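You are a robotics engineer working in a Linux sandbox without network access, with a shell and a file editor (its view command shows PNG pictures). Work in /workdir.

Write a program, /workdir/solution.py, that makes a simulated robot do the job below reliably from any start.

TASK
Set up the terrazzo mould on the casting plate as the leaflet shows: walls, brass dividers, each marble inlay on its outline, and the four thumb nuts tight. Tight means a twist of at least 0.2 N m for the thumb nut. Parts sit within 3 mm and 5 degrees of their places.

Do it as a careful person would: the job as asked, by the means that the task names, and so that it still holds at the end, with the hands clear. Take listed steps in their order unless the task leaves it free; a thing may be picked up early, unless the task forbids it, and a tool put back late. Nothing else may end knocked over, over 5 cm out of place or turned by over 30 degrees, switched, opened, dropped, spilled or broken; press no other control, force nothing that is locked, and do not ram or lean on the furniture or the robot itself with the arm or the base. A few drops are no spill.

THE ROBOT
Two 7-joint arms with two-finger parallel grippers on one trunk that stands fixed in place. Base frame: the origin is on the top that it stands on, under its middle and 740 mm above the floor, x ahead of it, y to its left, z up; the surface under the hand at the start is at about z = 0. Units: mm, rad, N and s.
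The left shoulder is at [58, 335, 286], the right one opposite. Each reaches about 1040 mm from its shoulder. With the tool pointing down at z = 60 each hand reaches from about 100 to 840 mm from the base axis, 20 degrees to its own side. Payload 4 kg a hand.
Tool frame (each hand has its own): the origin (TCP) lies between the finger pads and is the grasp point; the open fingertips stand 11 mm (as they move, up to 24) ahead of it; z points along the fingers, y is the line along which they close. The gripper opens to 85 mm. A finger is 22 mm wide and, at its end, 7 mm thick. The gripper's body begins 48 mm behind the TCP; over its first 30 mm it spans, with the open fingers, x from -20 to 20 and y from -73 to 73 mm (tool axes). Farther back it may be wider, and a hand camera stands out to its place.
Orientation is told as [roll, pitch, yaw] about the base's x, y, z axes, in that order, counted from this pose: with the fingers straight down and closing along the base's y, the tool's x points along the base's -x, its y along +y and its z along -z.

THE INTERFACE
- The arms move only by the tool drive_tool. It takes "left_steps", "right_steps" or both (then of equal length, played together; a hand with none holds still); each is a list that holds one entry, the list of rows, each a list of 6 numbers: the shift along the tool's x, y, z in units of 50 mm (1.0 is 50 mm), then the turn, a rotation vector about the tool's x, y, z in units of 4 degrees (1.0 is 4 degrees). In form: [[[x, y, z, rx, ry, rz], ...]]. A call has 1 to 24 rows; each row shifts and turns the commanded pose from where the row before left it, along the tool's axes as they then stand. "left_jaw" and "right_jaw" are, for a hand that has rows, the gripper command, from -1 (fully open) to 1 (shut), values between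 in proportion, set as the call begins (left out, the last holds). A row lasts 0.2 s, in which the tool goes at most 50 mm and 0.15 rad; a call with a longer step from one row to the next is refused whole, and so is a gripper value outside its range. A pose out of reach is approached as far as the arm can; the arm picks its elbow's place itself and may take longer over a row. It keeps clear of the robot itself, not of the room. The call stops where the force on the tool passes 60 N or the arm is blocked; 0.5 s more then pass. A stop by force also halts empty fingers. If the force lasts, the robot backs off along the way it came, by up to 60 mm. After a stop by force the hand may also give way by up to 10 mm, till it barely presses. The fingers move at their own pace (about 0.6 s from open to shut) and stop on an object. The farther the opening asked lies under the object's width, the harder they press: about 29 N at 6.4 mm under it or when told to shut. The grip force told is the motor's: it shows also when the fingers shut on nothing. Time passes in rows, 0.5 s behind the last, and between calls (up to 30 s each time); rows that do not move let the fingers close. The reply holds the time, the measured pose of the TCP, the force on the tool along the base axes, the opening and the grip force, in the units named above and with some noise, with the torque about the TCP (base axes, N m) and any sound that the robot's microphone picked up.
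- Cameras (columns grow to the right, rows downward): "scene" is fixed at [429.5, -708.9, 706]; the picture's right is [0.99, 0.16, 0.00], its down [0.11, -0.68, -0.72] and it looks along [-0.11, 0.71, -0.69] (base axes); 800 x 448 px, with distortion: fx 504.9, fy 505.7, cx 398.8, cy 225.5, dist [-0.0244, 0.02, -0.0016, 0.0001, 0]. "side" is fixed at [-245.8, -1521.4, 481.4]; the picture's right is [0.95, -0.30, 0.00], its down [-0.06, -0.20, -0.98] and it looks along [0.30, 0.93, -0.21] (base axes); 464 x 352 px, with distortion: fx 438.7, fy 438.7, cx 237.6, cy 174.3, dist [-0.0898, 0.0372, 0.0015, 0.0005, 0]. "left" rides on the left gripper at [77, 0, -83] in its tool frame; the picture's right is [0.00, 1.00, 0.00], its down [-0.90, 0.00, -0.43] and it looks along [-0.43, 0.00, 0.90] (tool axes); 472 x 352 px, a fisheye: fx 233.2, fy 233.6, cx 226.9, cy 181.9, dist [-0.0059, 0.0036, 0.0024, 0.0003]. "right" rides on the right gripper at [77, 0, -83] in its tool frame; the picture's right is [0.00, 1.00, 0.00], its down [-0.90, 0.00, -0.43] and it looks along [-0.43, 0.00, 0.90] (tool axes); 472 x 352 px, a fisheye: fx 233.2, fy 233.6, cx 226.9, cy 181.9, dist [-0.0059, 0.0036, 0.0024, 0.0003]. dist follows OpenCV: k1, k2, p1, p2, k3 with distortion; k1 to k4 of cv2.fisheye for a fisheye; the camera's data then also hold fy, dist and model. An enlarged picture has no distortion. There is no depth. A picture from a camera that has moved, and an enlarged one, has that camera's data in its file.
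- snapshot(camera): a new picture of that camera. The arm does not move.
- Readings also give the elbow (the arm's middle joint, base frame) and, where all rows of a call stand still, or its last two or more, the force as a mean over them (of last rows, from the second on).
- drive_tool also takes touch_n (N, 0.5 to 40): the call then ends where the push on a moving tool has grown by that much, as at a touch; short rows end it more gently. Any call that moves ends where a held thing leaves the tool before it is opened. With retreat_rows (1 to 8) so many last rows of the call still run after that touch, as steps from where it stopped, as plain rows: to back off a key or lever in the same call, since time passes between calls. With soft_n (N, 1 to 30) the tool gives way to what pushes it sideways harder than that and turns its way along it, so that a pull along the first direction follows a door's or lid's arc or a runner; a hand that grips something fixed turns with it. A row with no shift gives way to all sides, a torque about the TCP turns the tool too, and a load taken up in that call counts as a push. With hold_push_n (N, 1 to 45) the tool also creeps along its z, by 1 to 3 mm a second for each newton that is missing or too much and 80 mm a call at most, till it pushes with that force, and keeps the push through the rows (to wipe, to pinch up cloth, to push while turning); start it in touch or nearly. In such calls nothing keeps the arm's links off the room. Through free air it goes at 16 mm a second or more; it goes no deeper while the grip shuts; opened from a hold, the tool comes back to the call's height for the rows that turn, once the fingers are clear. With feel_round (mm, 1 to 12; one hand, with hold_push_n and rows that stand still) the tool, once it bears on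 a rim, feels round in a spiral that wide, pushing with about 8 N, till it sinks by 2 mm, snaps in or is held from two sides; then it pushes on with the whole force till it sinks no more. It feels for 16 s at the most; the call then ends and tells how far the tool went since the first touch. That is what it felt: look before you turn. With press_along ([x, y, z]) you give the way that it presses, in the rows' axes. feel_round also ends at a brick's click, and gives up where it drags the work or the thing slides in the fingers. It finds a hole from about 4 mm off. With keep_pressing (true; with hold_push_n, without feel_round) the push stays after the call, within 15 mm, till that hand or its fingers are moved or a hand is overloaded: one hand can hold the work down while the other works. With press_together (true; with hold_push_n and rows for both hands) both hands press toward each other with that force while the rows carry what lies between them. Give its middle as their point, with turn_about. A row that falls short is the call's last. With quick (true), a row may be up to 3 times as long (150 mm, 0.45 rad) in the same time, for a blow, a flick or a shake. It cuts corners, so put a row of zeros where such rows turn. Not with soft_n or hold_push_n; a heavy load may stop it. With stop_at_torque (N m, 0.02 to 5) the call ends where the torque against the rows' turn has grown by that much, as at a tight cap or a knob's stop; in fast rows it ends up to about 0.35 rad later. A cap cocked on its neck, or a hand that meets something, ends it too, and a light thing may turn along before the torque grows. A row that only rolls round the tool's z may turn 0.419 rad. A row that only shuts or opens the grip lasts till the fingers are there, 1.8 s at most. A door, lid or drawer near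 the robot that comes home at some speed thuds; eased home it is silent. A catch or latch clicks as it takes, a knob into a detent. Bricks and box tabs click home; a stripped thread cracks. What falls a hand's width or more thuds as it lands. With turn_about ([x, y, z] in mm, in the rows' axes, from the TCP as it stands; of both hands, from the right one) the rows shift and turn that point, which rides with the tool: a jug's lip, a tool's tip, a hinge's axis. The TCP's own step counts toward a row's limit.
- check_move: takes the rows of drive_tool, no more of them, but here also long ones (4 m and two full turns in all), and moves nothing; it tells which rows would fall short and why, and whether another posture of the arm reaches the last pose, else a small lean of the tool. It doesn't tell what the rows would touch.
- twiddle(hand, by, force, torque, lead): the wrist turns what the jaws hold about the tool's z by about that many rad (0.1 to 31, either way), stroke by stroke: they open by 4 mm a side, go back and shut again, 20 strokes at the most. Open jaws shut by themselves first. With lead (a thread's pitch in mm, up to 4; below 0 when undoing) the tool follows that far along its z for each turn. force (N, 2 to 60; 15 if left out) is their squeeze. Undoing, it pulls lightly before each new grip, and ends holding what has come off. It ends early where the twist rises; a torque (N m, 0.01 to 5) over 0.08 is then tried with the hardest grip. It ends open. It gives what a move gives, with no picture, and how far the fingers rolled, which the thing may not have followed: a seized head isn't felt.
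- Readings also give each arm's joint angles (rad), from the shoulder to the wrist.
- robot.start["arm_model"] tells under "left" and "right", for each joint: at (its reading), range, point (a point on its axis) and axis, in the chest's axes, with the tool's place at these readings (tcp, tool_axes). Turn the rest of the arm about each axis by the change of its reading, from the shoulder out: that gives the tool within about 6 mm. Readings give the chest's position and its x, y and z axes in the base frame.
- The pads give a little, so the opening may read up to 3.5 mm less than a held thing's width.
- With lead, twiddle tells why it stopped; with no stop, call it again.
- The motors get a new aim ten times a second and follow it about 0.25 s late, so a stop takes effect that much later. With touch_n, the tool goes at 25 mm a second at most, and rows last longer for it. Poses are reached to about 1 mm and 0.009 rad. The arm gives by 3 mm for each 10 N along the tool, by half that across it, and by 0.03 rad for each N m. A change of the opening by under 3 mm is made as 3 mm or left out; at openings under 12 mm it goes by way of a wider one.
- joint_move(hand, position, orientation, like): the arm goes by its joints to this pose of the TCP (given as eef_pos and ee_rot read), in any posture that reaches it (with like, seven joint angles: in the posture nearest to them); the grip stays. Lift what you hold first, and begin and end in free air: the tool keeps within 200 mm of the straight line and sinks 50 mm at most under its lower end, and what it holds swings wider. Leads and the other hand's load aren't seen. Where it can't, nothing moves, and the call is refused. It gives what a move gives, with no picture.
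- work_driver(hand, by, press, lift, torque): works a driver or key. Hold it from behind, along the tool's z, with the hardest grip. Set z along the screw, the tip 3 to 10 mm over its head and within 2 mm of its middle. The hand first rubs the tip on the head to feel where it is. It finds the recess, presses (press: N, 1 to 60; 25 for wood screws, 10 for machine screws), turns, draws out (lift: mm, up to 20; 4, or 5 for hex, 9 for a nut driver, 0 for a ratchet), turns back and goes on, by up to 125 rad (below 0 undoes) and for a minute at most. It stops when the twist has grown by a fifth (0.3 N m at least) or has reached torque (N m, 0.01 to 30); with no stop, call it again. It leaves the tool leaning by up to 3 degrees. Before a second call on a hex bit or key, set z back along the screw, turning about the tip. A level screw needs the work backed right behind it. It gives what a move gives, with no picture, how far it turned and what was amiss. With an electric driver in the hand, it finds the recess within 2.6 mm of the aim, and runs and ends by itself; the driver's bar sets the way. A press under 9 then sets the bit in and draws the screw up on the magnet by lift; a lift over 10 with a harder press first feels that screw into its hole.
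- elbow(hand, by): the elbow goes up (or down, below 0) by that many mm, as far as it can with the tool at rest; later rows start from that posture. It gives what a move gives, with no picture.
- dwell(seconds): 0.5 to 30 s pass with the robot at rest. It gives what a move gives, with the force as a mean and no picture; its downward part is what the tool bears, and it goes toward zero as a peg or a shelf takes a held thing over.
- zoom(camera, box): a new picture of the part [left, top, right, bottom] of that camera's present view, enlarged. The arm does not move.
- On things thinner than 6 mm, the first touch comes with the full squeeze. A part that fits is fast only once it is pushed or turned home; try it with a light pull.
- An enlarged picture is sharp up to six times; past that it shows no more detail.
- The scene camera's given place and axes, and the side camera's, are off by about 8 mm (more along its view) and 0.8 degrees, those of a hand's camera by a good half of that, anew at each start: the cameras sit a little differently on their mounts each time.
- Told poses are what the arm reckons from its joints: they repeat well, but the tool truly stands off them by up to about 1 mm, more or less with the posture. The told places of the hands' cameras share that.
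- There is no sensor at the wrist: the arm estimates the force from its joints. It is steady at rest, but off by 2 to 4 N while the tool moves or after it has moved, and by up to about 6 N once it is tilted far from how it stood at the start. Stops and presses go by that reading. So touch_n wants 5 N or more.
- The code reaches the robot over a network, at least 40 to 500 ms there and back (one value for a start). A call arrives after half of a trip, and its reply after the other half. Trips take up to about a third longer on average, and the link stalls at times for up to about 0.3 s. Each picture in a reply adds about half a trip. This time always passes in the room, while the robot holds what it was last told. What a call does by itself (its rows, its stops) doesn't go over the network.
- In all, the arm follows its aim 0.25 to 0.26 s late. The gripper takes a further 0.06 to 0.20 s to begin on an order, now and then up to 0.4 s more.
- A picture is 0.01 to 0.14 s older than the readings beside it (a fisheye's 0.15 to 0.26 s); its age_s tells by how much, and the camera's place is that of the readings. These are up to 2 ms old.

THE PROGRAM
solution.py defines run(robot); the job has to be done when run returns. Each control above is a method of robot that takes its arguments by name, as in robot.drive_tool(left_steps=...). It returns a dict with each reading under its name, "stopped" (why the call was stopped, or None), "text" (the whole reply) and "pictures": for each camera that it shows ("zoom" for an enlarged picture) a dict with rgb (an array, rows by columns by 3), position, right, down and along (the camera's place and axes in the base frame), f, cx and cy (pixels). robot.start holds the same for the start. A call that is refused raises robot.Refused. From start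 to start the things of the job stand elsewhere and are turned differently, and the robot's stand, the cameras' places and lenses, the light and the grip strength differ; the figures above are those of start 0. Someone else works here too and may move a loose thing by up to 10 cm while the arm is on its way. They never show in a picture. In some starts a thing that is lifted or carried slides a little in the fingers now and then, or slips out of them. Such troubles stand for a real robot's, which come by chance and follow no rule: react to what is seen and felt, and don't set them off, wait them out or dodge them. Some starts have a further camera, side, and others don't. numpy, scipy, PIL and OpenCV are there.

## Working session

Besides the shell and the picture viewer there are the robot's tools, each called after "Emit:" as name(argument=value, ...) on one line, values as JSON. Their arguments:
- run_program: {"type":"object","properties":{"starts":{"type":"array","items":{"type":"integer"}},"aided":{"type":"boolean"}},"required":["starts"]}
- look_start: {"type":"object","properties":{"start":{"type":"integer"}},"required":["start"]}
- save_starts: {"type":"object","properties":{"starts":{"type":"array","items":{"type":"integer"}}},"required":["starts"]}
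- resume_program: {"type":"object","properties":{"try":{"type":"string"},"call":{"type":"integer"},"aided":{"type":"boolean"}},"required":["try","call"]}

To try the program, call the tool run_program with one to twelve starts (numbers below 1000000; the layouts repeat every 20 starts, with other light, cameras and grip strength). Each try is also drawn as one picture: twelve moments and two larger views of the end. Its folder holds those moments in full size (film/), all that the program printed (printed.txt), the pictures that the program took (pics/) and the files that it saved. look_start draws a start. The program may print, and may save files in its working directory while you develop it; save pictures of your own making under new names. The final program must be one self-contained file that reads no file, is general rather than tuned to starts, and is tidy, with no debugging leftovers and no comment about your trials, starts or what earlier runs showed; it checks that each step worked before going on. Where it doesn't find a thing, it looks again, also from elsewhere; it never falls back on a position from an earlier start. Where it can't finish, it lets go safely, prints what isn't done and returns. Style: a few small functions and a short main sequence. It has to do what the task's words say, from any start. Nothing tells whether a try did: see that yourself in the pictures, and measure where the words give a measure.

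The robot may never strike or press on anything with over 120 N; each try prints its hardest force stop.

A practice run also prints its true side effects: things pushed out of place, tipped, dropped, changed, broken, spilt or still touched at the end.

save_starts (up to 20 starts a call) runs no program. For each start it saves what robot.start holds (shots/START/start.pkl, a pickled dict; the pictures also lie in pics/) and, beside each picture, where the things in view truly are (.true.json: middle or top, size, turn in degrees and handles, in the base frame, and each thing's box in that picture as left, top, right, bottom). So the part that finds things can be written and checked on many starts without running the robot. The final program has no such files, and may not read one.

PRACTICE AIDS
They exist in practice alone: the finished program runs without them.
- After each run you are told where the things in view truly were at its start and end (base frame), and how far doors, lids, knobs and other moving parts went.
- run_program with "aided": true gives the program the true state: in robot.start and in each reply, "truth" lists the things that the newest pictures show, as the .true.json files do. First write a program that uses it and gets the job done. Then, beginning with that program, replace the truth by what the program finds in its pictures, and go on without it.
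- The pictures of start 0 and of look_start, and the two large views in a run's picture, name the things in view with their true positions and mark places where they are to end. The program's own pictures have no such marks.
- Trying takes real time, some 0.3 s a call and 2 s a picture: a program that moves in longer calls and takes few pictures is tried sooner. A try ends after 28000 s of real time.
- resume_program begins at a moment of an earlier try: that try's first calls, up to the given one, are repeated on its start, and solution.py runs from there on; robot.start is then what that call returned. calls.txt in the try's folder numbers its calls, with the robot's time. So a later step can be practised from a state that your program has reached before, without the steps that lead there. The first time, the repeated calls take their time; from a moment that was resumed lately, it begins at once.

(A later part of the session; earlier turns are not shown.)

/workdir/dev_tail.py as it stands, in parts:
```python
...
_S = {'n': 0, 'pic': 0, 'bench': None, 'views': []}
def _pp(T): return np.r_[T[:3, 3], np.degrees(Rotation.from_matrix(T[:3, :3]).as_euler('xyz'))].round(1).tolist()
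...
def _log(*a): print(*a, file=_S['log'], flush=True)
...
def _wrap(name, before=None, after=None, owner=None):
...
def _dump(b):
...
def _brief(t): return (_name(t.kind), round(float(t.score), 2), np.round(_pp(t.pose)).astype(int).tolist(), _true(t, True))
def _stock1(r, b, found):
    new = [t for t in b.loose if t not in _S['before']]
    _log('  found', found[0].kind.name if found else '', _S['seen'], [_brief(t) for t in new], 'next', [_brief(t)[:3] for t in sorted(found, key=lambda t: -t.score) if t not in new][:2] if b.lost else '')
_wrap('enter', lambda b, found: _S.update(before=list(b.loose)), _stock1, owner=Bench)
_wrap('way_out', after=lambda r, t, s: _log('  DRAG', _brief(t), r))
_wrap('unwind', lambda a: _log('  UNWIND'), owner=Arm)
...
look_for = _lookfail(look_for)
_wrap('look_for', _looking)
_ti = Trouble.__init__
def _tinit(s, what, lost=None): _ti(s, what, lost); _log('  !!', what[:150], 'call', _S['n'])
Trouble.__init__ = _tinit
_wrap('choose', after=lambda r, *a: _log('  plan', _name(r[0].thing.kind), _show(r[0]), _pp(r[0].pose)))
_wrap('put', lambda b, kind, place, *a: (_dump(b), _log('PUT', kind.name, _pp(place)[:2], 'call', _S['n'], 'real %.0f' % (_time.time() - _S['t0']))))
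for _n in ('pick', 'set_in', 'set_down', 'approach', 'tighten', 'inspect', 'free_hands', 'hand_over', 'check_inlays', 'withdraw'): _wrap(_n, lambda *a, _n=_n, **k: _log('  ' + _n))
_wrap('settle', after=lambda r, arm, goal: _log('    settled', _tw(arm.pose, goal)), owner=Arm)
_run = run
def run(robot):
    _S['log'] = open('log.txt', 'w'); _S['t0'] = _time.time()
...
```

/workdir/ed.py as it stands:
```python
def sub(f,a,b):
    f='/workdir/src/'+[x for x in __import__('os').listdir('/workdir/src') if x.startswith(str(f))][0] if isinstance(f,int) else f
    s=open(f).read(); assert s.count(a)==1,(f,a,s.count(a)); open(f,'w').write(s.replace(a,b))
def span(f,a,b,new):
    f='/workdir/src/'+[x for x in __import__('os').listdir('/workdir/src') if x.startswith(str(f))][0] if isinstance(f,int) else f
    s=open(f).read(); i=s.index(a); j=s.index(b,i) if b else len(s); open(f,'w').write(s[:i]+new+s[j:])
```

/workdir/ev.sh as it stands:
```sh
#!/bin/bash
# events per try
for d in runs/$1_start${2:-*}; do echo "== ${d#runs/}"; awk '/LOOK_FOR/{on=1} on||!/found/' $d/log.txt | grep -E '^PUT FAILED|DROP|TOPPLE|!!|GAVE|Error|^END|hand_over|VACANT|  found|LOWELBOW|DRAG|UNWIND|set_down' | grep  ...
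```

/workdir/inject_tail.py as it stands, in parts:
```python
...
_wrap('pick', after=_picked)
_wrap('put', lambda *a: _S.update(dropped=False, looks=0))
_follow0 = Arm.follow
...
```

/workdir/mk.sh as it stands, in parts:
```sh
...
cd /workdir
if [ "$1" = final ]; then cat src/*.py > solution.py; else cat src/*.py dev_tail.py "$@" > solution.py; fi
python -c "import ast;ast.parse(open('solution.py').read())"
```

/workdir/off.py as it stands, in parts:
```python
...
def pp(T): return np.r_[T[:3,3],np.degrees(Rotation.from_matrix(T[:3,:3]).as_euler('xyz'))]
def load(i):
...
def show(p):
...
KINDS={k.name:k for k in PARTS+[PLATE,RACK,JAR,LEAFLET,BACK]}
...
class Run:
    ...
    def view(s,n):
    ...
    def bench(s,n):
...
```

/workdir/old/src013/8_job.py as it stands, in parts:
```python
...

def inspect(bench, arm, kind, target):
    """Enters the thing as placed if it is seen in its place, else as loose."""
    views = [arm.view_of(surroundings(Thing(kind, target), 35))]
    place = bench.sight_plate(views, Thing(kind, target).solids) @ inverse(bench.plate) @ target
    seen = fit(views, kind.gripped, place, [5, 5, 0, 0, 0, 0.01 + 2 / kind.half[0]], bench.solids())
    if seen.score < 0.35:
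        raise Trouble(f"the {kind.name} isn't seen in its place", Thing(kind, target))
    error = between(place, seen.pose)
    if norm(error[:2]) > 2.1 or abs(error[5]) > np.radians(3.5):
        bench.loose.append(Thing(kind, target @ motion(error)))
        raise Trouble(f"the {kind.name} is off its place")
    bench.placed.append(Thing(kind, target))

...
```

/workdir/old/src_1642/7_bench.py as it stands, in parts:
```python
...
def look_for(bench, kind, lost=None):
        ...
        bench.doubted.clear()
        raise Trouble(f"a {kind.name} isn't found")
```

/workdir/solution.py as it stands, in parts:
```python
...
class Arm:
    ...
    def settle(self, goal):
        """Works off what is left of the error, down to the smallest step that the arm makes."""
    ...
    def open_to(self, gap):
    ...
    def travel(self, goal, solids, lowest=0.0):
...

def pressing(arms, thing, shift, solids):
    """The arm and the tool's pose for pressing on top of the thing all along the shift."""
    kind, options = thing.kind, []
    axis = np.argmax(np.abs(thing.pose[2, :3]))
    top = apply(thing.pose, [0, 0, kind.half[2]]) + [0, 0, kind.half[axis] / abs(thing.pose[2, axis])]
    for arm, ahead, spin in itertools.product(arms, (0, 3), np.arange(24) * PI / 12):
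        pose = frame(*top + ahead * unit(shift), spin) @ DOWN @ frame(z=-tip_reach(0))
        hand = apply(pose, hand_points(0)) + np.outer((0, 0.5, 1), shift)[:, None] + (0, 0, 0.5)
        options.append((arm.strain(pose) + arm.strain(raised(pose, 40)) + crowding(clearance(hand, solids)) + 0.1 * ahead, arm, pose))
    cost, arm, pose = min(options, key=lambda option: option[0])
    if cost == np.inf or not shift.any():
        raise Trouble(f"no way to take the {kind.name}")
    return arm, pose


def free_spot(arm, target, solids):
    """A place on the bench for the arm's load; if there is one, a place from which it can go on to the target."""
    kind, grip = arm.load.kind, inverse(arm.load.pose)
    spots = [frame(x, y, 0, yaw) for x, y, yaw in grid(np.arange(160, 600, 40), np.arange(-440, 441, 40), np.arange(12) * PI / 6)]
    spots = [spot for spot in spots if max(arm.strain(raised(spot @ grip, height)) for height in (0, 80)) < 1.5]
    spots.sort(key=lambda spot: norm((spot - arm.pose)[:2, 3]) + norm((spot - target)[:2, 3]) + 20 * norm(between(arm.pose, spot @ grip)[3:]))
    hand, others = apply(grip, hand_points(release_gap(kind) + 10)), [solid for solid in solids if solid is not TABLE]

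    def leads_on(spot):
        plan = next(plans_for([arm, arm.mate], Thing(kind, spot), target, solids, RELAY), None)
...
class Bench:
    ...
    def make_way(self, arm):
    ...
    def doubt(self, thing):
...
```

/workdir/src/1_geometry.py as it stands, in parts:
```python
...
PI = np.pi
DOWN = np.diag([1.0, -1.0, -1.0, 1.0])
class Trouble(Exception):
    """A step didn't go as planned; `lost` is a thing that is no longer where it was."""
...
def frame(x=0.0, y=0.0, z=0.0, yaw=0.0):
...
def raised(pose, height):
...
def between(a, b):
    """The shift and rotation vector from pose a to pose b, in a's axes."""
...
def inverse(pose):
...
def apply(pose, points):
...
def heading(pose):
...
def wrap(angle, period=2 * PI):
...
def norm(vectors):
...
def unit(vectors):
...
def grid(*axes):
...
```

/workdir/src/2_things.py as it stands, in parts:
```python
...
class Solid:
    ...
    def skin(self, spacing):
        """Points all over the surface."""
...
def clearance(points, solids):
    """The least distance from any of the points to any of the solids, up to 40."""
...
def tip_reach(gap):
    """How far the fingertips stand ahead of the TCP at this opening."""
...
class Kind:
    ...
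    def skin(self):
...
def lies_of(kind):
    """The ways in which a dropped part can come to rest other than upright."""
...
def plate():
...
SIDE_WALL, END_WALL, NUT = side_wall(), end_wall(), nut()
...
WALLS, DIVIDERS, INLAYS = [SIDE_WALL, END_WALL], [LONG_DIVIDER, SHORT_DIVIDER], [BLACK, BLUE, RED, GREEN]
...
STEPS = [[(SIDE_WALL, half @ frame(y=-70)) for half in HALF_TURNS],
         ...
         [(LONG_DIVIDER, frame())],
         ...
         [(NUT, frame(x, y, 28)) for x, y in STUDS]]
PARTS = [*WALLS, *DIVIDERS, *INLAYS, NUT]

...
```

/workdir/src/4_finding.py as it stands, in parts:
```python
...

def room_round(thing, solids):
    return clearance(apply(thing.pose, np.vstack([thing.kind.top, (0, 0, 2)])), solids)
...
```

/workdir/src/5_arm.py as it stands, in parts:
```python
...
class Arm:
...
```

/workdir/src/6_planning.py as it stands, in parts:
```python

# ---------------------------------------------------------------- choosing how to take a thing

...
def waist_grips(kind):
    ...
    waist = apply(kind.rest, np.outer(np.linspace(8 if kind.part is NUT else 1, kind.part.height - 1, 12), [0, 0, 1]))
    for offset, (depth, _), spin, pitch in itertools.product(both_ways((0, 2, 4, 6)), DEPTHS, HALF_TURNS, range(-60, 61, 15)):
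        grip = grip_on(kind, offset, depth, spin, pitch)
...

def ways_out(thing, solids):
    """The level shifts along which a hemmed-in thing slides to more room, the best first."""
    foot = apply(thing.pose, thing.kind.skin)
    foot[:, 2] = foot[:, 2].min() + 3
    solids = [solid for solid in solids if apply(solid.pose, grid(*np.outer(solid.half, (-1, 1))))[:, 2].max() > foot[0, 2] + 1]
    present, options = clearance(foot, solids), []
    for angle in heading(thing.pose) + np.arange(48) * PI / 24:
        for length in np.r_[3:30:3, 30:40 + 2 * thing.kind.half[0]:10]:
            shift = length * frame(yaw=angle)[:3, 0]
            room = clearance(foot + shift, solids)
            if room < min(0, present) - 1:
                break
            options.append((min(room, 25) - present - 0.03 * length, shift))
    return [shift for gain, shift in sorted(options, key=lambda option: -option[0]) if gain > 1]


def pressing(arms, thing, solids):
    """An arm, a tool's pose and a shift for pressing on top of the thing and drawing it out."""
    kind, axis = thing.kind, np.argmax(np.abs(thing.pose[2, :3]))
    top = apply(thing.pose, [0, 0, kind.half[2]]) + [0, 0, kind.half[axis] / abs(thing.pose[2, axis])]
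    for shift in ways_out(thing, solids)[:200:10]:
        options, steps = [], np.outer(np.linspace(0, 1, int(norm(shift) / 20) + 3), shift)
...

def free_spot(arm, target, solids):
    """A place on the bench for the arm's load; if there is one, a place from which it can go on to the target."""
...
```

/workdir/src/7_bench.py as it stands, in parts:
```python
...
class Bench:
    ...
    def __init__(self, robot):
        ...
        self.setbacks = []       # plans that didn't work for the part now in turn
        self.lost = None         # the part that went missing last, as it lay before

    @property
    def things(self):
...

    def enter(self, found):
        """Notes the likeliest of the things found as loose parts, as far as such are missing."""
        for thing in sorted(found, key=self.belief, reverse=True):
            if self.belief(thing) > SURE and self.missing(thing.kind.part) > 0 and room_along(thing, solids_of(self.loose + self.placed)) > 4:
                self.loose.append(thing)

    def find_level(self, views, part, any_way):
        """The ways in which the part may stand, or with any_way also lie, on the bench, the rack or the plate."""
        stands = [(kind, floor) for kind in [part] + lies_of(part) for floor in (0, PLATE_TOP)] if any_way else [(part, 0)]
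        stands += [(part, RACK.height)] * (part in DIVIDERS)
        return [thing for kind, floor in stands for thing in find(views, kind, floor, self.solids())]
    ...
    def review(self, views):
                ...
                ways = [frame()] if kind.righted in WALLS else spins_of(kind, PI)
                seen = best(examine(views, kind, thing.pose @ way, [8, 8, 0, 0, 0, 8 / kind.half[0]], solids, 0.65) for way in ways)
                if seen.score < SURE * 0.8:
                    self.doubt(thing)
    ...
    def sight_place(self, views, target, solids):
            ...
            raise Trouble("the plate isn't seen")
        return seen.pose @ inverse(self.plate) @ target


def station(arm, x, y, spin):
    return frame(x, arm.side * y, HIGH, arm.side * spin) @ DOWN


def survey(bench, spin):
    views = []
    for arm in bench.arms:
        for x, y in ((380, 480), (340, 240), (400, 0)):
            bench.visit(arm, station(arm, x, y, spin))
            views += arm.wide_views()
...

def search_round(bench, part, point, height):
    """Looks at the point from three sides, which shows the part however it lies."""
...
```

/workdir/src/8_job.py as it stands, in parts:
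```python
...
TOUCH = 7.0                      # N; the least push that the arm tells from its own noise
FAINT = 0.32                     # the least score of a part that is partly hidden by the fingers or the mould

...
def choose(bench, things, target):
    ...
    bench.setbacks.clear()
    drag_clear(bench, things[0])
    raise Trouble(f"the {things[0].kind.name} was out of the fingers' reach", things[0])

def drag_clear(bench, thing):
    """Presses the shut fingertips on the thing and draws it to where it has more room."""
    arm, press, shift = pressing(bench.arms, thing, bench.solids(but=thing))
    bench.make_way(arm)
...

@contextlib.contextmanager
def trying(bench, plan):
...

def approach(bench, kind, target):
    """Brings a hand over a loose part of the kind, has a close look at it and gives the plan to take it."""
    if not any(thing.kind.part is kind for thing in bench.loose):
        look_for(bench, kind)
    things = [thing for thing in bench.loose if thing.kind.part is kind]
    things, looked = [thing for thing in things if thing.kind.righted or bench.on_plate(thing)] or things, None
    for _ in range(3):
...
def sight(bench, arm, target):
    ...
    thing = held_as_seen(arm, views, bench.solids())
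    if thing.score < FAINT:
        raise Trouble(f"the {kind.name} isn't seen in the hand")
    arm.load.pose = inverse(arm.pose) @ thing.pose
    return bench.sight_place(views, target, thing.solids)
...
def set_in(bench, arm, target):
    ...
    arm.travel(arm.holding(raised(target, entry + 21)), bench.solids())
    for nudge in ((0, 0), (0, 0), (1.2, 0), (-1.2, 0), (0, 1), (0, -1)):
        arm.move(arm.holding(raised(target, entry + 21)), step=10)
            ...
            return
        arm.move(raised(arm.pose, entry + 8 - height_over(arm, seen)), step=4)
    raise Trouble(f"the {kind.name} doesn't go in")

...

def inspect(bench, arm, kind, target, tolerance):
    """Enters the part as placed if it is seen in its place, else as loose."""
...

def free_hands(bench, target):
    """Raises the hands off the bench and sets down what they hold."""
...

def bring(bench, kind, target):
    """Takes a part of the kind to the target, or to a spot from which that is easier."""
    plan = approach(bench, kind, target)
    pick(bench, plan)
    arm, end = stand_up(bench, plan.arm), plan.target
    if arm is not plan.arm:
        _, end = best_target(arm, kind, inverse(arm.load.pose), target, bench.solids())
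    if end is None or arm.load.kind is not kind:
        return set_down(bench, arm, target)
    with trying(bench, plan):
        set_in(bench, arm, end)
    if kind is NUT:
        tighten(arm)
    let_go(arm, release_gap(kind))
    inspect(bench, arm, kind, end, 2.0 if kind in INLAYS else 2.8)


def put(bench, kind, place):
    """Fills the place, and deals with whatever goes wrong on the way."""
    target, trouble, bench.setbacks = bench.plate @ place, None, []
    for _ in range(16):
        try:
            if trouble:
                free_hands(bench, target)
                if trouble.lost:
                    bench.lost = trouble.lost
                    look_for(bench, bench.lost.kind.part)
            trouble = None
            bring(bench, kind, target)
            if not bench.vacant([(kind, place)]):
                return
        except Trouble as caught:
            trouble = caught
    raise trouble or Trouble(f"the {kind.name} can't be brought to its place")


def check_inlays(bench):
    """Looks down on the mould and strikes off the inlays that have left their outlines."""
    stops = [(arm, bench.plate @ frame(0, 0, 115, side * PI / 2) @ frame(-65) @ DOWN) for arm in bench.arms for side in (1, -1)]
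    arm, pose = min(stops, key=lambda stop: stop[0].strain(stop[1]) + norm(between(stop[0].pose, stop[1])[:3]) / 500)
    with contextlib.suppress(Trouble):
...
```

```bash
cd /workdir && python - <<'E'
from ed import *
sub(6,'both_ways((0, 2, 4, 6)), DEPTHS','both_ways((0, 1.5, 3.5, 6)), DEPTHS')
sub(6,'30:40 + 2 * thing.kind.half[0]:10]','30:90 if thing.kind.small else 300:10]')
E
cat > t65.py <<'E'
from off import *
r=Run('019_1'); b=r.bench(739); target=b.plate@STEPS[5][0][1]
for k in lies_of(NUT)[2:]:
    t=time.time()
    for p in itertools.islice(plans_for(b.arms,Thing(k,frame(400,330,0,1)),target,b.solids()),0,12,4): print('   ',show(p),rights(k,p.grip),'%.1fs'%(time.time()-t))
r=Run('019_4'); b=r.bench(280); t=Thing(KINDS['short divider/0'],frame(417,-290,0,np.radians(-2))); t0=time.time()
print(ways_out(t,b.solids())[:3],time.time()-t0)
arm,pose,shift=pressing(b.arms,t,b.solids()); print(arm.name,pp(pose),shift,time.time()-t0)
t.pose=frame(*shift)@t.pose; print(show(next(plans_for(b.arms,t,target,b.solids()))))
E
python t65.py
```

```text
    l c4.7 off-6 d7 p60 r0 o15 RELAY True 0.6s
    l c4.7 off-6 d7 p60 r0 o15 RELAY True 0.6s
    l c4.7 off-6 d7 p60 r0 o15 RELAY True 0.6s
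[array([-219.866,    7.678,    0.   ]), array([-229.86 ,    8.027,    0.   ]), array([-209.872,    7.329,    0.   ])] 0.12561273574829102Traceback (most recent call last):
  File "/workdir/t65.py", line 8, in <module>
    arm,pose,shift=pressing(b.arms,t,b.solids()); print(arm.name,pp(pose),shift,time.time()-t0)
                   ~~~~~~~~^^^^^^^^^^^^^^^^^^^^^
  File "<string>", line 1173, in pressing
off.Trouble: there is no way to take the short divider
```

```bash
cd /workdir && python - <<'E'
from ed import *
span(6,'def ways_out(','def pressing(','''def ways_out(thing, solids):
    """The level shifts along which a hemmed-in thing slides till a stretch of it has room for the fingers, the best first."""
    kind, foot = thing.kind, apply(thing.pose, thing.kind.skin)
    foot[:, 2] = foot[:, 2].min() + 3
    stretches = [foot[np.abs(kind.skin[:, 0] - x) < 25] for x in both_ways((0, min(45, 0.7 * kind.half[0])))]
    solids = [solid for solid in solids if apply(solid.pose, grid(*np.outer(solid.half, (-1, 1))))[:, 2].max() > foot[0, 2] + 1]

    def room(shift):
        return min(25, max(clearance(stretch + shift, solids) for stretch in stretches))

    tightest, present, options = clearance(foot, solids), room(0), []
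    for angle in heading(thing.pose) + np.arange(48) * PI / 24:
        for length in np.r_[3:30:3, 30:90 if kind.small else 300:10]:
            shift = length * frame(yaw=angle)[:3, 0]
            if clearance(foot + shift, solids) < min(0, tightest) - 1:
                break
            options.append((room(shift) - present - 0.03 * length, shift))
    return [shift for gain, shift in sorted(options, key=lambda option: -option[0]) if gain > 1]


''')
sub(6,'ways_out(thing, solids)[:200:10]','ways_out(thing, solids)[:150]')
E
python t65.py
```

```text
    l c4.7 off-6 d7 p60 r0 o15 RELAY True 0.6s
    l c4.7 off-6 d7 p60 r0 o15 RELAY True 0.6s
    l c4.7 off-6 d7 p60 r0 o15 RELAY True 0.6s
[array([ 69.04 , -11.553,   0.   ]), array([28.689, -8.771,  0.   ]), array([-139.915,    4.886,    0.   ])] 0.4267103672027588
right [ 417.    -290.      27.117  180.       0.      43.   ] [ 69.04  -11.553   0.   ] 0.9397621154785156Traceback (most recent call last):
  File "/workdir/t65.py", line 9, in <module>
    t.pose=frame(*shift)@t.pose; print(show(next(plans_for(b.arms,t,target,b.solids()))))
                                            ~~~~^^^^^^^^^^^^^^^^^^^^^^^^^^^^^^^^^^^^^^^
StopIteration
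```

```bash
cd /workdir && python - <<'E'
from ed import *
span(6,'def pressing(','def free_spot(','''def pressing(arms, thing, shift, solids):
    """The arm and the tool's pose for pressing on top of the thing all along the shift, if there are any."""
    kind, axis, options = thing.kind, np.argmax(np.abs(thing.pose[2, :3])), []
    top = apply(thing.pose, [0, 0, kind.half[2]]) + [0, 0, kind.half[axis] / abs(thing.pose[2, axis])]
    steps = np.outer(np.linspace(0, 1, int(norm(shift) / 20) + 3), shift)
    for arm, ahead, spin in itertools.product(arms, (0, 3), heading(thing.pose) + np.arange(24) * PI / 12):
        pose = frame(*top + ahead * unit(shift), spin) @ DOWN @ frame(z=-tip_reach(0))
        strain = max(arm.strain(frame(*way) @ pose) for way in ((0, 0, 40), *steps))
        if strain < np.inf:
            room = clearance(apply(pose, hand_points(0)) + steps[:, None] + (0, 0, 0.5), solids)
            options.append((strain + crowding(room) + 0.1 * ahead, arm, pose))
    return [(arm, pose) for cost, arm, pose in heapq.nsmallest(1, options, key=lambda option: option[0]) if cost < np.inf]


def best_drag(arms, thing, target, solids):
    """The arm, its pose and the shift that draw the thing out; if that can be, to where it can be picked up."""
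    drags = ((*press, shift) for shift in ways_out(thing, solids)[:150] for press in pressing(arms, thing, shift, solids))
    drags = list(itertools.islice(drags, 20))
    if not drags:
        raise Trouble(f"there is no way to take the {thing.kind.name}")
    return max(drags, key=lambda drag: any(plans_for(arms, Thing(thing.kind, frame(*drag[2]) @ thing.pose), target, solids)))


''')
sub(8,'def drag_clear(bench, thing):','def drag_clear(bench, thing, target):')
sub(8,'drag_clear(bench, things[0])','drag_clear(bench, things[0], target)')
sub(8,'pressing(bench.arms, thing, bench.solids(but=thing))','best_drag(bench.arms, thing, target, bench.solids(but=thing))')
sub('t65.py','pressing(b.arms,t,b.solids())','best_drag(b.arms,t,target,b.solids())')
sub('dev_tail.py',"_wrap('way_out', after=lambda r, t, s: _log('  DRAG', _brief(t), r))","_wrap('best_drag', after=lambda r, a, t, *s: _log('  DRAG', _brief(t), r[2]))")
E
python t65.py
```

```text
    l c4.7 off-6 d7 p60 r0 o15 RELAY True 0.5s
    l c4.7 off-6 d7 p60 r0 o15 RELAY True 0.5s
    l c4.7 off-6 d7 p60 r0 o15 RELAY True 0.5s
[array([ 69.04 , -11.553,   0.   ]), array([28.689, -8.771,  0.   ]), array([-139.915,    4.886,    0.   ])] 0.3803544044494629
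right [ 417.    -290.      27.117 -180.       0.      88.   ] [25.82  -7.894  0.   ] 4.936346054077148
r c6.9 off14 d-0 p-12 r0 o8 RELAY
```

```bash
cd /workdir && cat > t68.py <<'E'
from off import *
import re
def judge(bench,views,t,fix):
    k=t.kind; S=bench.solids(but=t); P=fix@t.pose
    a=fit(views,k,P,[5,5,0,0,0,0.15] if k.small else [1,1.5,0,0,0,0.01],S)
    e=between(P,a.pose)
    return '%s %.2f %.1f v%.1f'%(k.name[:2],a.score,max(norm(e[:2]),np.degrees(abs(e[5]))/1.7),sum(share_in_view([v],t,S) for v in views))
for tag in sys.argv[1:]:
    r=Run(tag); done=set()
    for l in open(r.dir+'/log.txt'):
        m=re.match(r'  found [a-z ]*\[([\d, ]+)\]',l)
        if not m: continue
        ns=list(map(int,m.group(1).split(',')))
        if len(ns)!=6 or ns[0]<70: continue
        b=r.bench(ns[0])
        c=np.mean([r.raw[n]['tcp'][:3,3] for n in ns],0)
        if not b.placed or (tuple((c/30).round()),len(b.placed)) in done: continue
        done.add((tuple((c/30).round()),len(b.placed)))
        V=[r.view(n) for n in ns]
        try: fix=b.sight_place(V,np.eye(4),())
        except Trouble: print(tag,ns[0],'no mould'); continue
        print(tag,ns[0],(c-b.plate[:3,3]).round().astype(int),'fix %.1f'%norm(between(b.plate,fix@b.plate)[:2]),[judge(b,V,t,fix) for t in b.placed if t.kind is not NUT and sum(share_in_view([v],t,b.solids(but=t)) for v in V)>1],flush=True)
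E
(timeout 550 python t68.py 019_0 019_1 019_2 > /tmp/a.txt 2>&1 & timeout 550 python t68.py 019_3 019_4 019_6 > /tmp/b.txt 2>&1; wait); cat /tmp/a.txt /tmp/b.txt | sed "s/'//g; s/0\./\./g" | cut -c1-400 | head -60
```

```text
019_0 116 [ -5 230 202] fix .6 [si .78 .5 v1.6]
019_0 280 [ 23   5 156] fix .0 [si .78 .8 v2.3, si .68 .5 v2.6, en .83 .8 v2.7, en .86 .7 v2.3, lo .70 1.0 v3.3]
019_0 553 [-88   7 132] fix .3 [si .78 .3 v2.7, en .80 .2 v1.9, en .78 .8 v1.8, lo .84 .1 v2.3, sh .30 1.2 v1.8, sh .87 .1 v2.9, sh .80 .1 v1.9, bl .68 .4 v1.8, bl .75 .3 v2.1, bl .77 .8 v1.4]
019_0 613 [-210   90  131] fix 1.1 []
019_0 782 [-121 -158  131] fix 1.2 [si .83 .1 v1.5, en .84 .4 v2.6, lo .79 .6 v1.2, sh .71 .2 v1.1, sh .82 .3 v1.8, bl .72 .6 v2.4, bl .83 .1 v2.0]
019_0 961 [ 27 -26 131] fix .6 [si .76 .2 v1.4, si .81 .8 v2.3, en .85 .2 v2.6, en .86 1.3 v1.4, lo .87 .9 v3.1, sh .86 .2 v2.8, sh .87 .3 v2.8, sh .85 .3 v2.6, bl .81 .2 v2.0, bl .87 .8 v3.0, bl .85 1.0 v3.9, bl .88 1.1 v3.9, re .93 .6 v3.1, gr .85 .5 v3.9, gr .90 .8 v2.4]
019_0 1034 [ 36 160 132] fix .6 [si .78 .7 v1.5, en .87 1.4 v3.1, lo .84 1.0 v1.8, sh .80 .1 v2.1, bl .73 .3 v3.0, bl .83 .7 v2.0, re .84 .6 v1.7, gr .77 1.2 v3.1]
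019_0 1056 [ 65 206 131] fix .5 [si .80 .6 v1.0, en .90 1.3 v2.7, bl .79 .2 v2.2]
019_1 127 [ 71   1 201] fix 1.1 [si .80 .6 v1.6]
019_1 272 [  0  58 155] fix .8 [si .79 .2 v2.3, si .80 .2 v2.1, en .88 .6 v3.3, lo .84 .2 v3.7]
019_1 387 [-65 -25 132] fix .7 [si .77 .2 v3.1, en .87 .4 v2.2, en .88 .9 v2.0, lo .80 .1 v2.8, sh .82 .6 v2.1, sh .76 .2 v2.3, sh .82 .3 v2.6]
019_1 585 [-171  112  131] fix .4 [si .87 .2 v1.3]
019_1 716 [106 209 132] fix 1.4 [si .81 .9 v1.1, en .91 .2 v1.8, bl .86 .2 v1.6]
019_3 234 [ 16  26 155] fix .3 [si .82 .3 v2.4, si .74 .7 v2.6, en .84 .3 v1.5, en .88 .5 v3.4, lo .78 1.0 v3.6]
019_3 439 [-158  -70  131] fix .5 [si .87 .0 v1.9, en .74 .3 v1.2]
019_3 738 [ 85 262 132] fix .3 [en .87 .5 v1.1]
019_4 245 [  37 -116  155] fix .5 [si .80 .3 v2.0, si .81 .2 v2.3, en .92 .3 v4.4, lo .80 1.0 v2.3]
019_4 269 [  33 -189  156] fix .5 [si .80 .3 v1.6, si .81 .3 v1.6, en .89 .4 v3.3, lo .72 1.1 v1.4]
019_6 242 [ -1 136 156] fix .6 [si .73 .2 v2.0, si .76 .5 v1.7]
019_6 724 [156 215 132] fix 1.2 []
```

```bash
cd /workdir && cat > e2.py <<'E'
from ed import *
sub(2,'PARTS = [*WALLS','PLACES = sum(STEPS, [])\nPARTS = [*WALLS')
# ---- finding
sub(4,'def room_round(thing, solids):','''def seen_off(views, thing, solids, least):
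    """How far off its pose the views have a part, 1.7 degrees counting as a mm; infinite if they don't show it."""
    slack = [5, 5, 0, 0, 0, 0.15] if thing.kind.small else [1, 1.5, 0, 0, 0, 0.01]    # the slots hold a long part
    seen = fit(views, thing.kind, thing.pose, slack, solids)
    error = between(thing.pose, seen.pose)
    return max(norm(error[:2]), np.degrees(abs(error[5])) / 1.7) if seen.score > least else np.inf


def sits_at(thing, pose):
    """Whether a part that was found anew has this pose, as far as its fit can tell."""
    bounds = [1.5, 1.5, 2.5, 0.07, 0.07, 0.05 if thing.kind.symmetry else PI] if thing.kind.small else [7, 2.5, 2.5, 0.1, 0.025, 0.025]
    return (np.abs(between(pose, thing.pose)) < bounds).all()


def room_round(thing, solids):''')
# ---- bench
sub(7,'''        self.lost = None         # the part that went missing last, as it lay before
''','''        self.lost = None         # the part that went missing last, as it lay before
        self.vain_searches = 0
''')
span(7,'    def enter(self, found):','    def find_level(','''    def enter(self, found):
        """Notes the likeliest of the things found, as far as such parts are missing. A nut isn't placed by its looks."""
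        for thing in sorted(found, key=self.belief, reverse=True):
            if self.belief(thing) > SURE and self.missing(thing.kind.part) > 0 and room_along(thing, solids_of(self.loose + self.placed)) > 4:
                homes = [self.plate @ place @ spin for kind, place in self.vacant(PLACES) if kind is thing.kind is not NUT for spin in kind.turns]
                homes = [Thing(thing.kind, home) for home in homes if sits_at(thing, home)]
                self.placed += homes[:1]
                self.loose += [] if homes else [thing]

''')
sub(7,'''                seen = best(examine(views, kind, thing.pose @ way, [8, 8, 0, 0, 0, 8 / kind.half[0]], solids, 0.65) for way in ways)
''','''                along = 1 if self.on_plate(thing) and not kind.small else 8      # the mould's edges may pass for its ends
                seen = best(examine(views, kind, thing.pose @ way, [along, 8, 0, 0, 0, 8 / kind.half[0]], solids, 0.65) for way in ways)
''')
sub(7,'''        return seen.pose @ inverse(self.plate) @ target
''','''        return seen.pose @ inverse(self.plate) @ target

    def check(self, views):
        """Strikes off the walls, dividers and inlays that views from several sides don't show in their places."""
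        shown = [thing for thing in self.placed if thing.kind is not NUT
                 and sum(share_in_view([view], thing, self.solids(but=thing)) for view in views) > 1.2]
        with contextlib.suppress(Trouble):
            shift = self.sight_place(views, frame(), ())
            for thing in shown:
                if seen_off(views, Thing(thing.kind, shift @ thing.pose), self.solids(but=thing), SURE) > 2.5:
                    self.placed.remove(thing)
''')
span(7,'def search_round(',None,'''def look_closer(bench, point, height):
    """Looks at the point from three sides, which shows the parts near it however they lie."""
    views = [view for spin in (-2.1, 0, 2.1) for stop in lookout(bench, point, height, spin) for view in look_from(bench, *stop)]
    if views:
        bench.check(views)
        bench.review(views)
        for part in filter(bench.missing, PARTS):
            alike = solids_of(thing for thing in bench.things if thing.kind.colour == part.colour)
            bench.enter(bench.find_level(views, part, any_way=True) + find_leaning(views, part, bench.solids(), alike))


def look_over(bench, arm, spin):
    """Looks for the missing parts on the arm's half of the bench."""
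    stops = [station(arm, x, y, spin) for x, y in ((330, 110), (560, 330), (330, 560), (480, 60))]
    views = [view for stop in stops if arm.strain(stop) < np.inf for view in look_from(bench, arm, stop)]
    for part in filter(bench.missing, PARTS):
        bench.enter(bench.find_level(views, part, any_way=True))


def look_for(bench, part):
    """Looks from one place after another, first where it was lost, till no part of the kind is missing."""
    low = 140 + part.half[0] / 2
    points = [apply(thing.pose, [x, 0, 0]) for thing in bench.furniture for x in {PLATE: (-70, 70), RACK: (0,)}.get(thing.kind, ())]
    looks = [(look_over, arm, spin) for spin in (0.3, -1.2, 2.2) for arm in bench.arms]
    looks[2:2] = [(look_closer, point, low) for point in points]
    if bench.lost and bench.lost.kind.part is part:
        looks[:0] = [(look_closer, bench.lost.pose[:3, 3], height) for height in (low, 290)]
    for look, *where in looks:
        look(bench, *where)
        if not bench.missing(part):
            return
    bench.doubted.clear()
    bench.vain_searches += 1
''')
# ---- job
sub(8,'''        look_for(bench, kind)
    things = [thing for thing in bench.loose if thing.kind.part is kind]
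''','''        raise Trouble(f"a {kind.name} isn't found")
    things = [thing for thing in bench.loose if thing.kind.part is kind]
''')
E
python e2.py
```

```text
(no output)
```

```bash
cd /workdir && cat > e3.py <<'E'
from ed import *
span(7,'def look_for(',None,'''def look_for(bench, part):
    """Looks from one place after another, first where it was lost, till a missing part of the kind is found."""
    low, wanted = 140 + part.half[0] / 2, bench.missing(part)
    points = [apply(thing.pose, [x, 0, 0]) for thing in bench.furniture for x in {PLATE: (-70, 70), RACK: (0,)}.get(thing.kind, ())]
    looks = [(look_over, arm, spin) for spin in (0.3, -1.2, 2.2) for arm in bench.arms]
    looks[2:2] = [(look_closer, point, low) for point in points]
    if bench.lost and bench.lost.kind.part is part:
        looks[:0] = [(look_closer, bench.lost.pose[:3, 3], height) for height in (low, 290)]
    for look, *where in looks:
        look(bench, *where)
        if bench.missing(part) < max(1, wanted):
            return
    bench.doubted.clear()
    bench.vain_searches += 1
    raise Trouble(f"a {part.name} isn't found")
''')
span(8,'def approach(','    things, looked = [','''def approach(bench, things, target):
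    """Brings a hand over one of the things, has a close look at it and gives the plan to take it."""
''')
sub(8,'''    if thing.score < FAINT:
        raise Trouble(f"the {kind.name} isn't seen in the hand")
''','''    if thing.score < (PLAIN if kind.small and len(bench.setbacks) < 2 else FAINT):
        raise Trouble(f"the {kind.name} isn't seen upright in the hand")
''')
sub(8,'''FAINT = 0.32 ''','''PLAIN = 0.6                      # the least score of a small part that hasn't turned in the fingers
FAINT = 0.32 ''')
sub(8,'((0, 0), (0, 0), (1.2, 0), (-1.2, 0), (0, 1), (0, -1))','((0, 0), (-1, 0), (0, 0), (-0.5, -1), (-0.5, 1), (1, 0))')
sub(8,'''        arm.move(raised(arm.pose, entry + 8 - height_over(arm, seen)), step=4)
''','''        arm.move(arm.holding(raised(seen, height_over(arm, seen))), step=2)    # levelled first, or it may bind
        arm.move(arm.holding(raised(seen, entry + 8)), step=4)
''')
span(8,'def inspect(','# -----------------------------------------------------------','''def inspect(bench, arm, kind, target):
    """Enters the part as placed if the hand that set it sees it in its place."""
    views = [arm.view_of(surroundings(kind, target, 35))]
    place = bench.sight_place(views, target, Thing(kind, target).solids)
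    if seen_off(views, Thing(kind, place), bench.solids(), FAINT) > (2.0 if kind in INLAYS else 2.8):
        raise Trouble(f"the {kind.name} isn't seen in its place", Thing(kind, target))
    bench.placed.append(Thing(kind, target))
    bench.setbacks.clear()


''')
span(8,'def free_hands(',None,'''def bring(bench, kind, target):
    """Takes a part of the kind to the target, or to a spot from which that is easier; or first finds one."""
    things = [thing for thing in bench.loose if thing.kind.part is kind]
    if not things:
        return look_for(bench, kind)
    plan = approach(bench, things, target)
    pick(bench, plan)
    arm, end = stand_up(bench, plan.arm), plan.target
    if arm is not plan.arm:
        _, end = best_target(arm, kind, inverse(arm.load.pose), target, bench.solids())
    if end is None or arm.load.kind is not kind:
        return set_down(bench, arm, target)
    with trying(bench, plan):
        set_in(bench, arm, end)
    if kind is NUT:
        tighten(arm)
    let_go(arm, release_gap(kind))
    inspect(bench, arm, kind, end)


def free_hands(bench):
    """Raises the hands off the bench and sets down what they hold."""
    for arm in bench.arms:
        if arm.pose[2, 3] < 110:
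            arm.line(raised(arm.pose, 115 - arm.pose[2, 3]), step=6)
        if arm.load:
            bench.park(arm.mate)
            set_down(bench, arm, bench.plate @ bench.vacant(PLACES)[0][1])


def recover(bench, trouble):
    """Frees the hands, then looks for the part that is lost, or at the place where the hand met trouble."""
    busy = max(bench.arms, key=lambda arm: norm(between(arm.pose, arm.rest)[:3]))
    point, bench.lost = busy.pose[:3, 3], trouble.lost or bench.lost
    free_hands(bench)
    if trouble.lost:
        look_for(bench, trouble.lost.kind.part)
    else:
        look_closer(bench, point, 290 if len(bench.setbacks) % 3 == 2 else 170)


def build(bench, places):
    """Fills the places in their order, whatever goes wrong on the way, till a look from three sides finds all filled."""
    trouble = None
    for _ in range(20 + 3 * len(bench.vacant(places))):
        try:
            if trouble:
                recover(bench, trouble)
            trouble = None
            for kind, place in bench.vacant(places)[:1]:
                bring(bench, kind, bench.plate @ place)
            if not bench.vacant(places):
                look_closer(bench, bench.plate[:3, 3], 170)
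            if not bench.vacant(places):
                return
        except Trouble as caught:
            trouble = caught
        if bench.vain_searches > 2:
            break
    raise trouble or Trouble("the parts don't get into their places")


def withdraw(bench):
    with contextlib.suppress(Trouble):
        free_hands(bench)
    for arm in bench.arms:
        with contextlib.suppress(Trouble):
            bench.park(arm)


def run(robot):
    bench = Bench(robot)
    try:
        look_round(bench)
        for places in itertools.accumulate(STEPS):
            build(bench, places)
    except Trouble as trouble:
        left = ", ".join(kind.name for kind, _ in bench.vacant(PLACES))
        print(f"Not done, as {trouble}. Still to be set: {left}.")
    withdraw(bench)
''')
E
python e3.py; cat > t70.py <<'E'
from off import *
import re
for tag in sys.argv[1:]:
    r=Run(tag); done=set()
    for l in open(r.dir+'/log.txt'):
        m=re.match(r'  found [a-z ]*\[([\d, ]+)\]',l)
        if not m: continue
        ns=list(map(int,m.group(1).split(',')))
        if len(ns)!=6 or ns[0]<70: continue
        b=r.bench(ns[0])
        c=np.mean([r.raw[n]['tcp'][:3,3] for n in ns],0)
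        if (tuple((c/60).round()),len(b.placed)) in done: continue
        done.add((tuple((c/60).round()),len(b.placed)))
        V=[r.view(n) for n in ns]; T=[x for v in V for x in (v.truth or []) if 'centre' in x]; out=[]
        for t in b.loose:
            S=b.solids(but=t); k=t.kind
            if share_in_view(V,t,S)>0.5:
                s=best(examine(V,k,t.pose@w,[8,8,0,0,0,8/k.half[0]],S,0.65) for w in spins_of(k,PI))
                N=[x for x in T if x['name'].split()[0] in k.name]
                e=lambda p: min([norm(apply(p,[0,0,k.half[2]])-x['centre']) for x in N],default=-1)
                flip=abs(wrap(heading(s.pose)-heading(t.pose)))>2
                if s.score<.6 or e(s.pose)>2.5 or flip: out.append('%s %.2f v%.1f e%.1f>%.1f%s'%(k.name[:5],s.score,sum(share_in_view([v],t,S) for v in V),e(t.pose),e(s.pose),' FLIP'*int(flip)))
                else: out.append('')
        print(tag,ns[0],len(out),[o for o in out if o],flush=True)
E
(timeout 550 python t70.py 019_0 019_1 019_2 > /tmp/a.txt 2>&1 & timeout 550 python t70.py 019_3 019_4 019_6 > /tmp/b.txt 2>&1; wait); cat /tmp/a.txt /tmp/b.txt | sed "s/'//g; s/ 0\./ \./g" | cut -c1-300 | head -60
```

```text
019_0 116 10 []
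019_0 280 6 []
019_0 553 3 []
019_0 613 2 []
019_0 782 0 []
019_0 961 1 []
019_0 1034 1 []
019_1 127 7 []
019_1 272 3 []
019_1 387 4 []
019_1 585 1 []
019_1 716 3 []
019_2 85 9 [side  .16 v3.1 e60.4>56.0]
019_3 234 3 []
019_3 439 4 []
019_3 738 1 []
019_4 245 9 []
019_4 269 7 []
019_6 92 8 []
019_6 242 6 []
019_6 724 3 []
```

```bash
cd /workdir && cat > e4.py <<'E'
from ed import *
span(8,'''    bench.setbacks.clear()
    drag_clear(''','@contextlib.contextmanager','''    bench.setbacks.clear()
    bench.doubt(things[0])
    raise Trouble(f"the fingers can't get at the {things[0].kind.name}", drag_clear(bench, things[0], target))


def drag_clear(bench, thing, target):
    """Presses the shut fingertips on the thing and draws it to where it has more room; gives it as it should then lie."""
    with contextlib.suppress(Trouble):
        arm, press, shift = best_drag(bench.arms, thing, target, bench.solids())
        bench.make_way(arm)
        arm.open_to(0)
        arm.travel(raised(press, 30), bench.solids() + thing.solids)
        arm.settle(raised(press, 8))
        if arm.line(raised(press, -10), step=1.5, touch_n=TOUCH):
            thing = Thing(thing.kind, frame(*shift) @ thing.pose)
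            arm.line(frame(*shift) @ arm.pose, step=2 + norm(shift) / 50, hold_push_n=TOUCH + 1)
        arm.line(raised(arm.pose, 40), step=6)
    return thing


''')
sub('dev_tail.py',"""_wrap('put', lambda b, kind, place, *a: (_dump(b), _log('PUT', kind.name, _pp(place)[:2],""","""_wrap('bring', lambda b, kind, place, *a: (_dump(b), _log('PUT', kind.name, _pp(inverse(b.plate) @ place)[:2],""")
sub('dev_tail.py',"'check_inlays', ","")
sub('dev_tail.py',"_wrap('look_for', _looking)","""_wrap('look_for', _looking)
_wrap('look_closer', lambda b, p, h: (_dump(b), _log('  look_closer', np.round(p), h)))
def _check1(r, b, views):
    _S['quiet'] = False; gone = [t for t in _S['was'] if t not in b.placed]
    _log('  checked', [v.number for v in views], ' '.join(_S['offs']))
    if gone: _log('  !! STRUCK', [_brief(t) for t in gone])
_wrap('check', lambda b, v: _S.update(quiet=True, was=list(b.placed), offs=[]), _check1, owner=Bench)
_wrap('seen_off', after=lambda r, v, t, *a: _S.get('offs', []).append('%s %.2f %.1f;' % (t.kind.name[:2], _S['score'], r)))
_wrap('fit', after=lambda t, *a: _S.update(score=t.score))
_wrap('doubt', lambda b, t: _log('  DOUBT', _brief(t)), owner=Bench)""")
sub('dev_tail.py',"    new = [t for t in b.loose if t not in _S['before']]","    new = [t for t in b.loose + b.placed if t not in _S['before']]")
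sub('dev_tail.py',"_S.update(before=list(b.loose))","_S.update(before=b.loose + b.placed)")
sub('inject_tail.py',"_wrap('put', lambda *a: _S.update(dropped=False, looks=0))","_wrap('inspect', after=lambda *a: _S.update(dropped=False, looks=0))")
sub('ev.sh','DRAG|UNWIND','DRAG|DOUBT')
E
python e4.py && ./mk.sh && python -c "
import solution" && sed -n '/^def approach/,/^def last_look/p' src/8_job.py; cat resume_tail.py
```

```text
def approach(bench, things, target):
    """Brings a hand over one of the things, has a close look at it and gives the plan to take it."""
    things, looked = [thing for thing in things if thing.kind.righted or bench.on_plate(thing)] or things, None
    for _ in range(3):
        plan, route = choose(bench, things, target)
        arm, thing = plan.arm, plan.thing
        if looked is arm and norm(between(arm.pose, plan.hover) / [20, 20, 20, 0.3, 0.3, 0.6]) < 1:
            break
        with trying(bench, plan):
            arm.open_to(max(plan.opening, 50))
            arm.follow(route)
            arm.move(plan.hover)
        bench.review([arm.view_of(surroundings(thing.kind, thing.pose, 22))])
        if thing not in bench.loose:
            raise Trouble(f"the {thing.kind.name} isn't where it was", thing)
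        things, looked = [thing], arm
    return plan


def last_look(bench, plan, slack, least):
def _resume(robot, tag, n):
    import glob
    d = '/workdir/runs/' + tag.replace('_', '_start'); st0 = _pickle.load(open('/workdir/shots/%s/start.pkl' % tag.split('_')[1], 'rb'))
    robot.start = {**st0, **robot.start, 'pictures': st0['pictures'], 'arm_model': st0['arm_model']}
    b = Bench(robot); sts = []
    with open(d + '/states.pkl', 'rb') as f:
        with contextlib.suppress(EOFError):
            while True: sts.append(_pickle.load(f))
    _restore(b, [s for s in sts if s['n'] <= n][-1]); _S['n'] = n
    return b
```

```bash
cd /workdir && df -h . | tail -1; du -sh runs
```

```text
/dev/vda        252G  5.5G   76G   7% /
4.0G	runs
```

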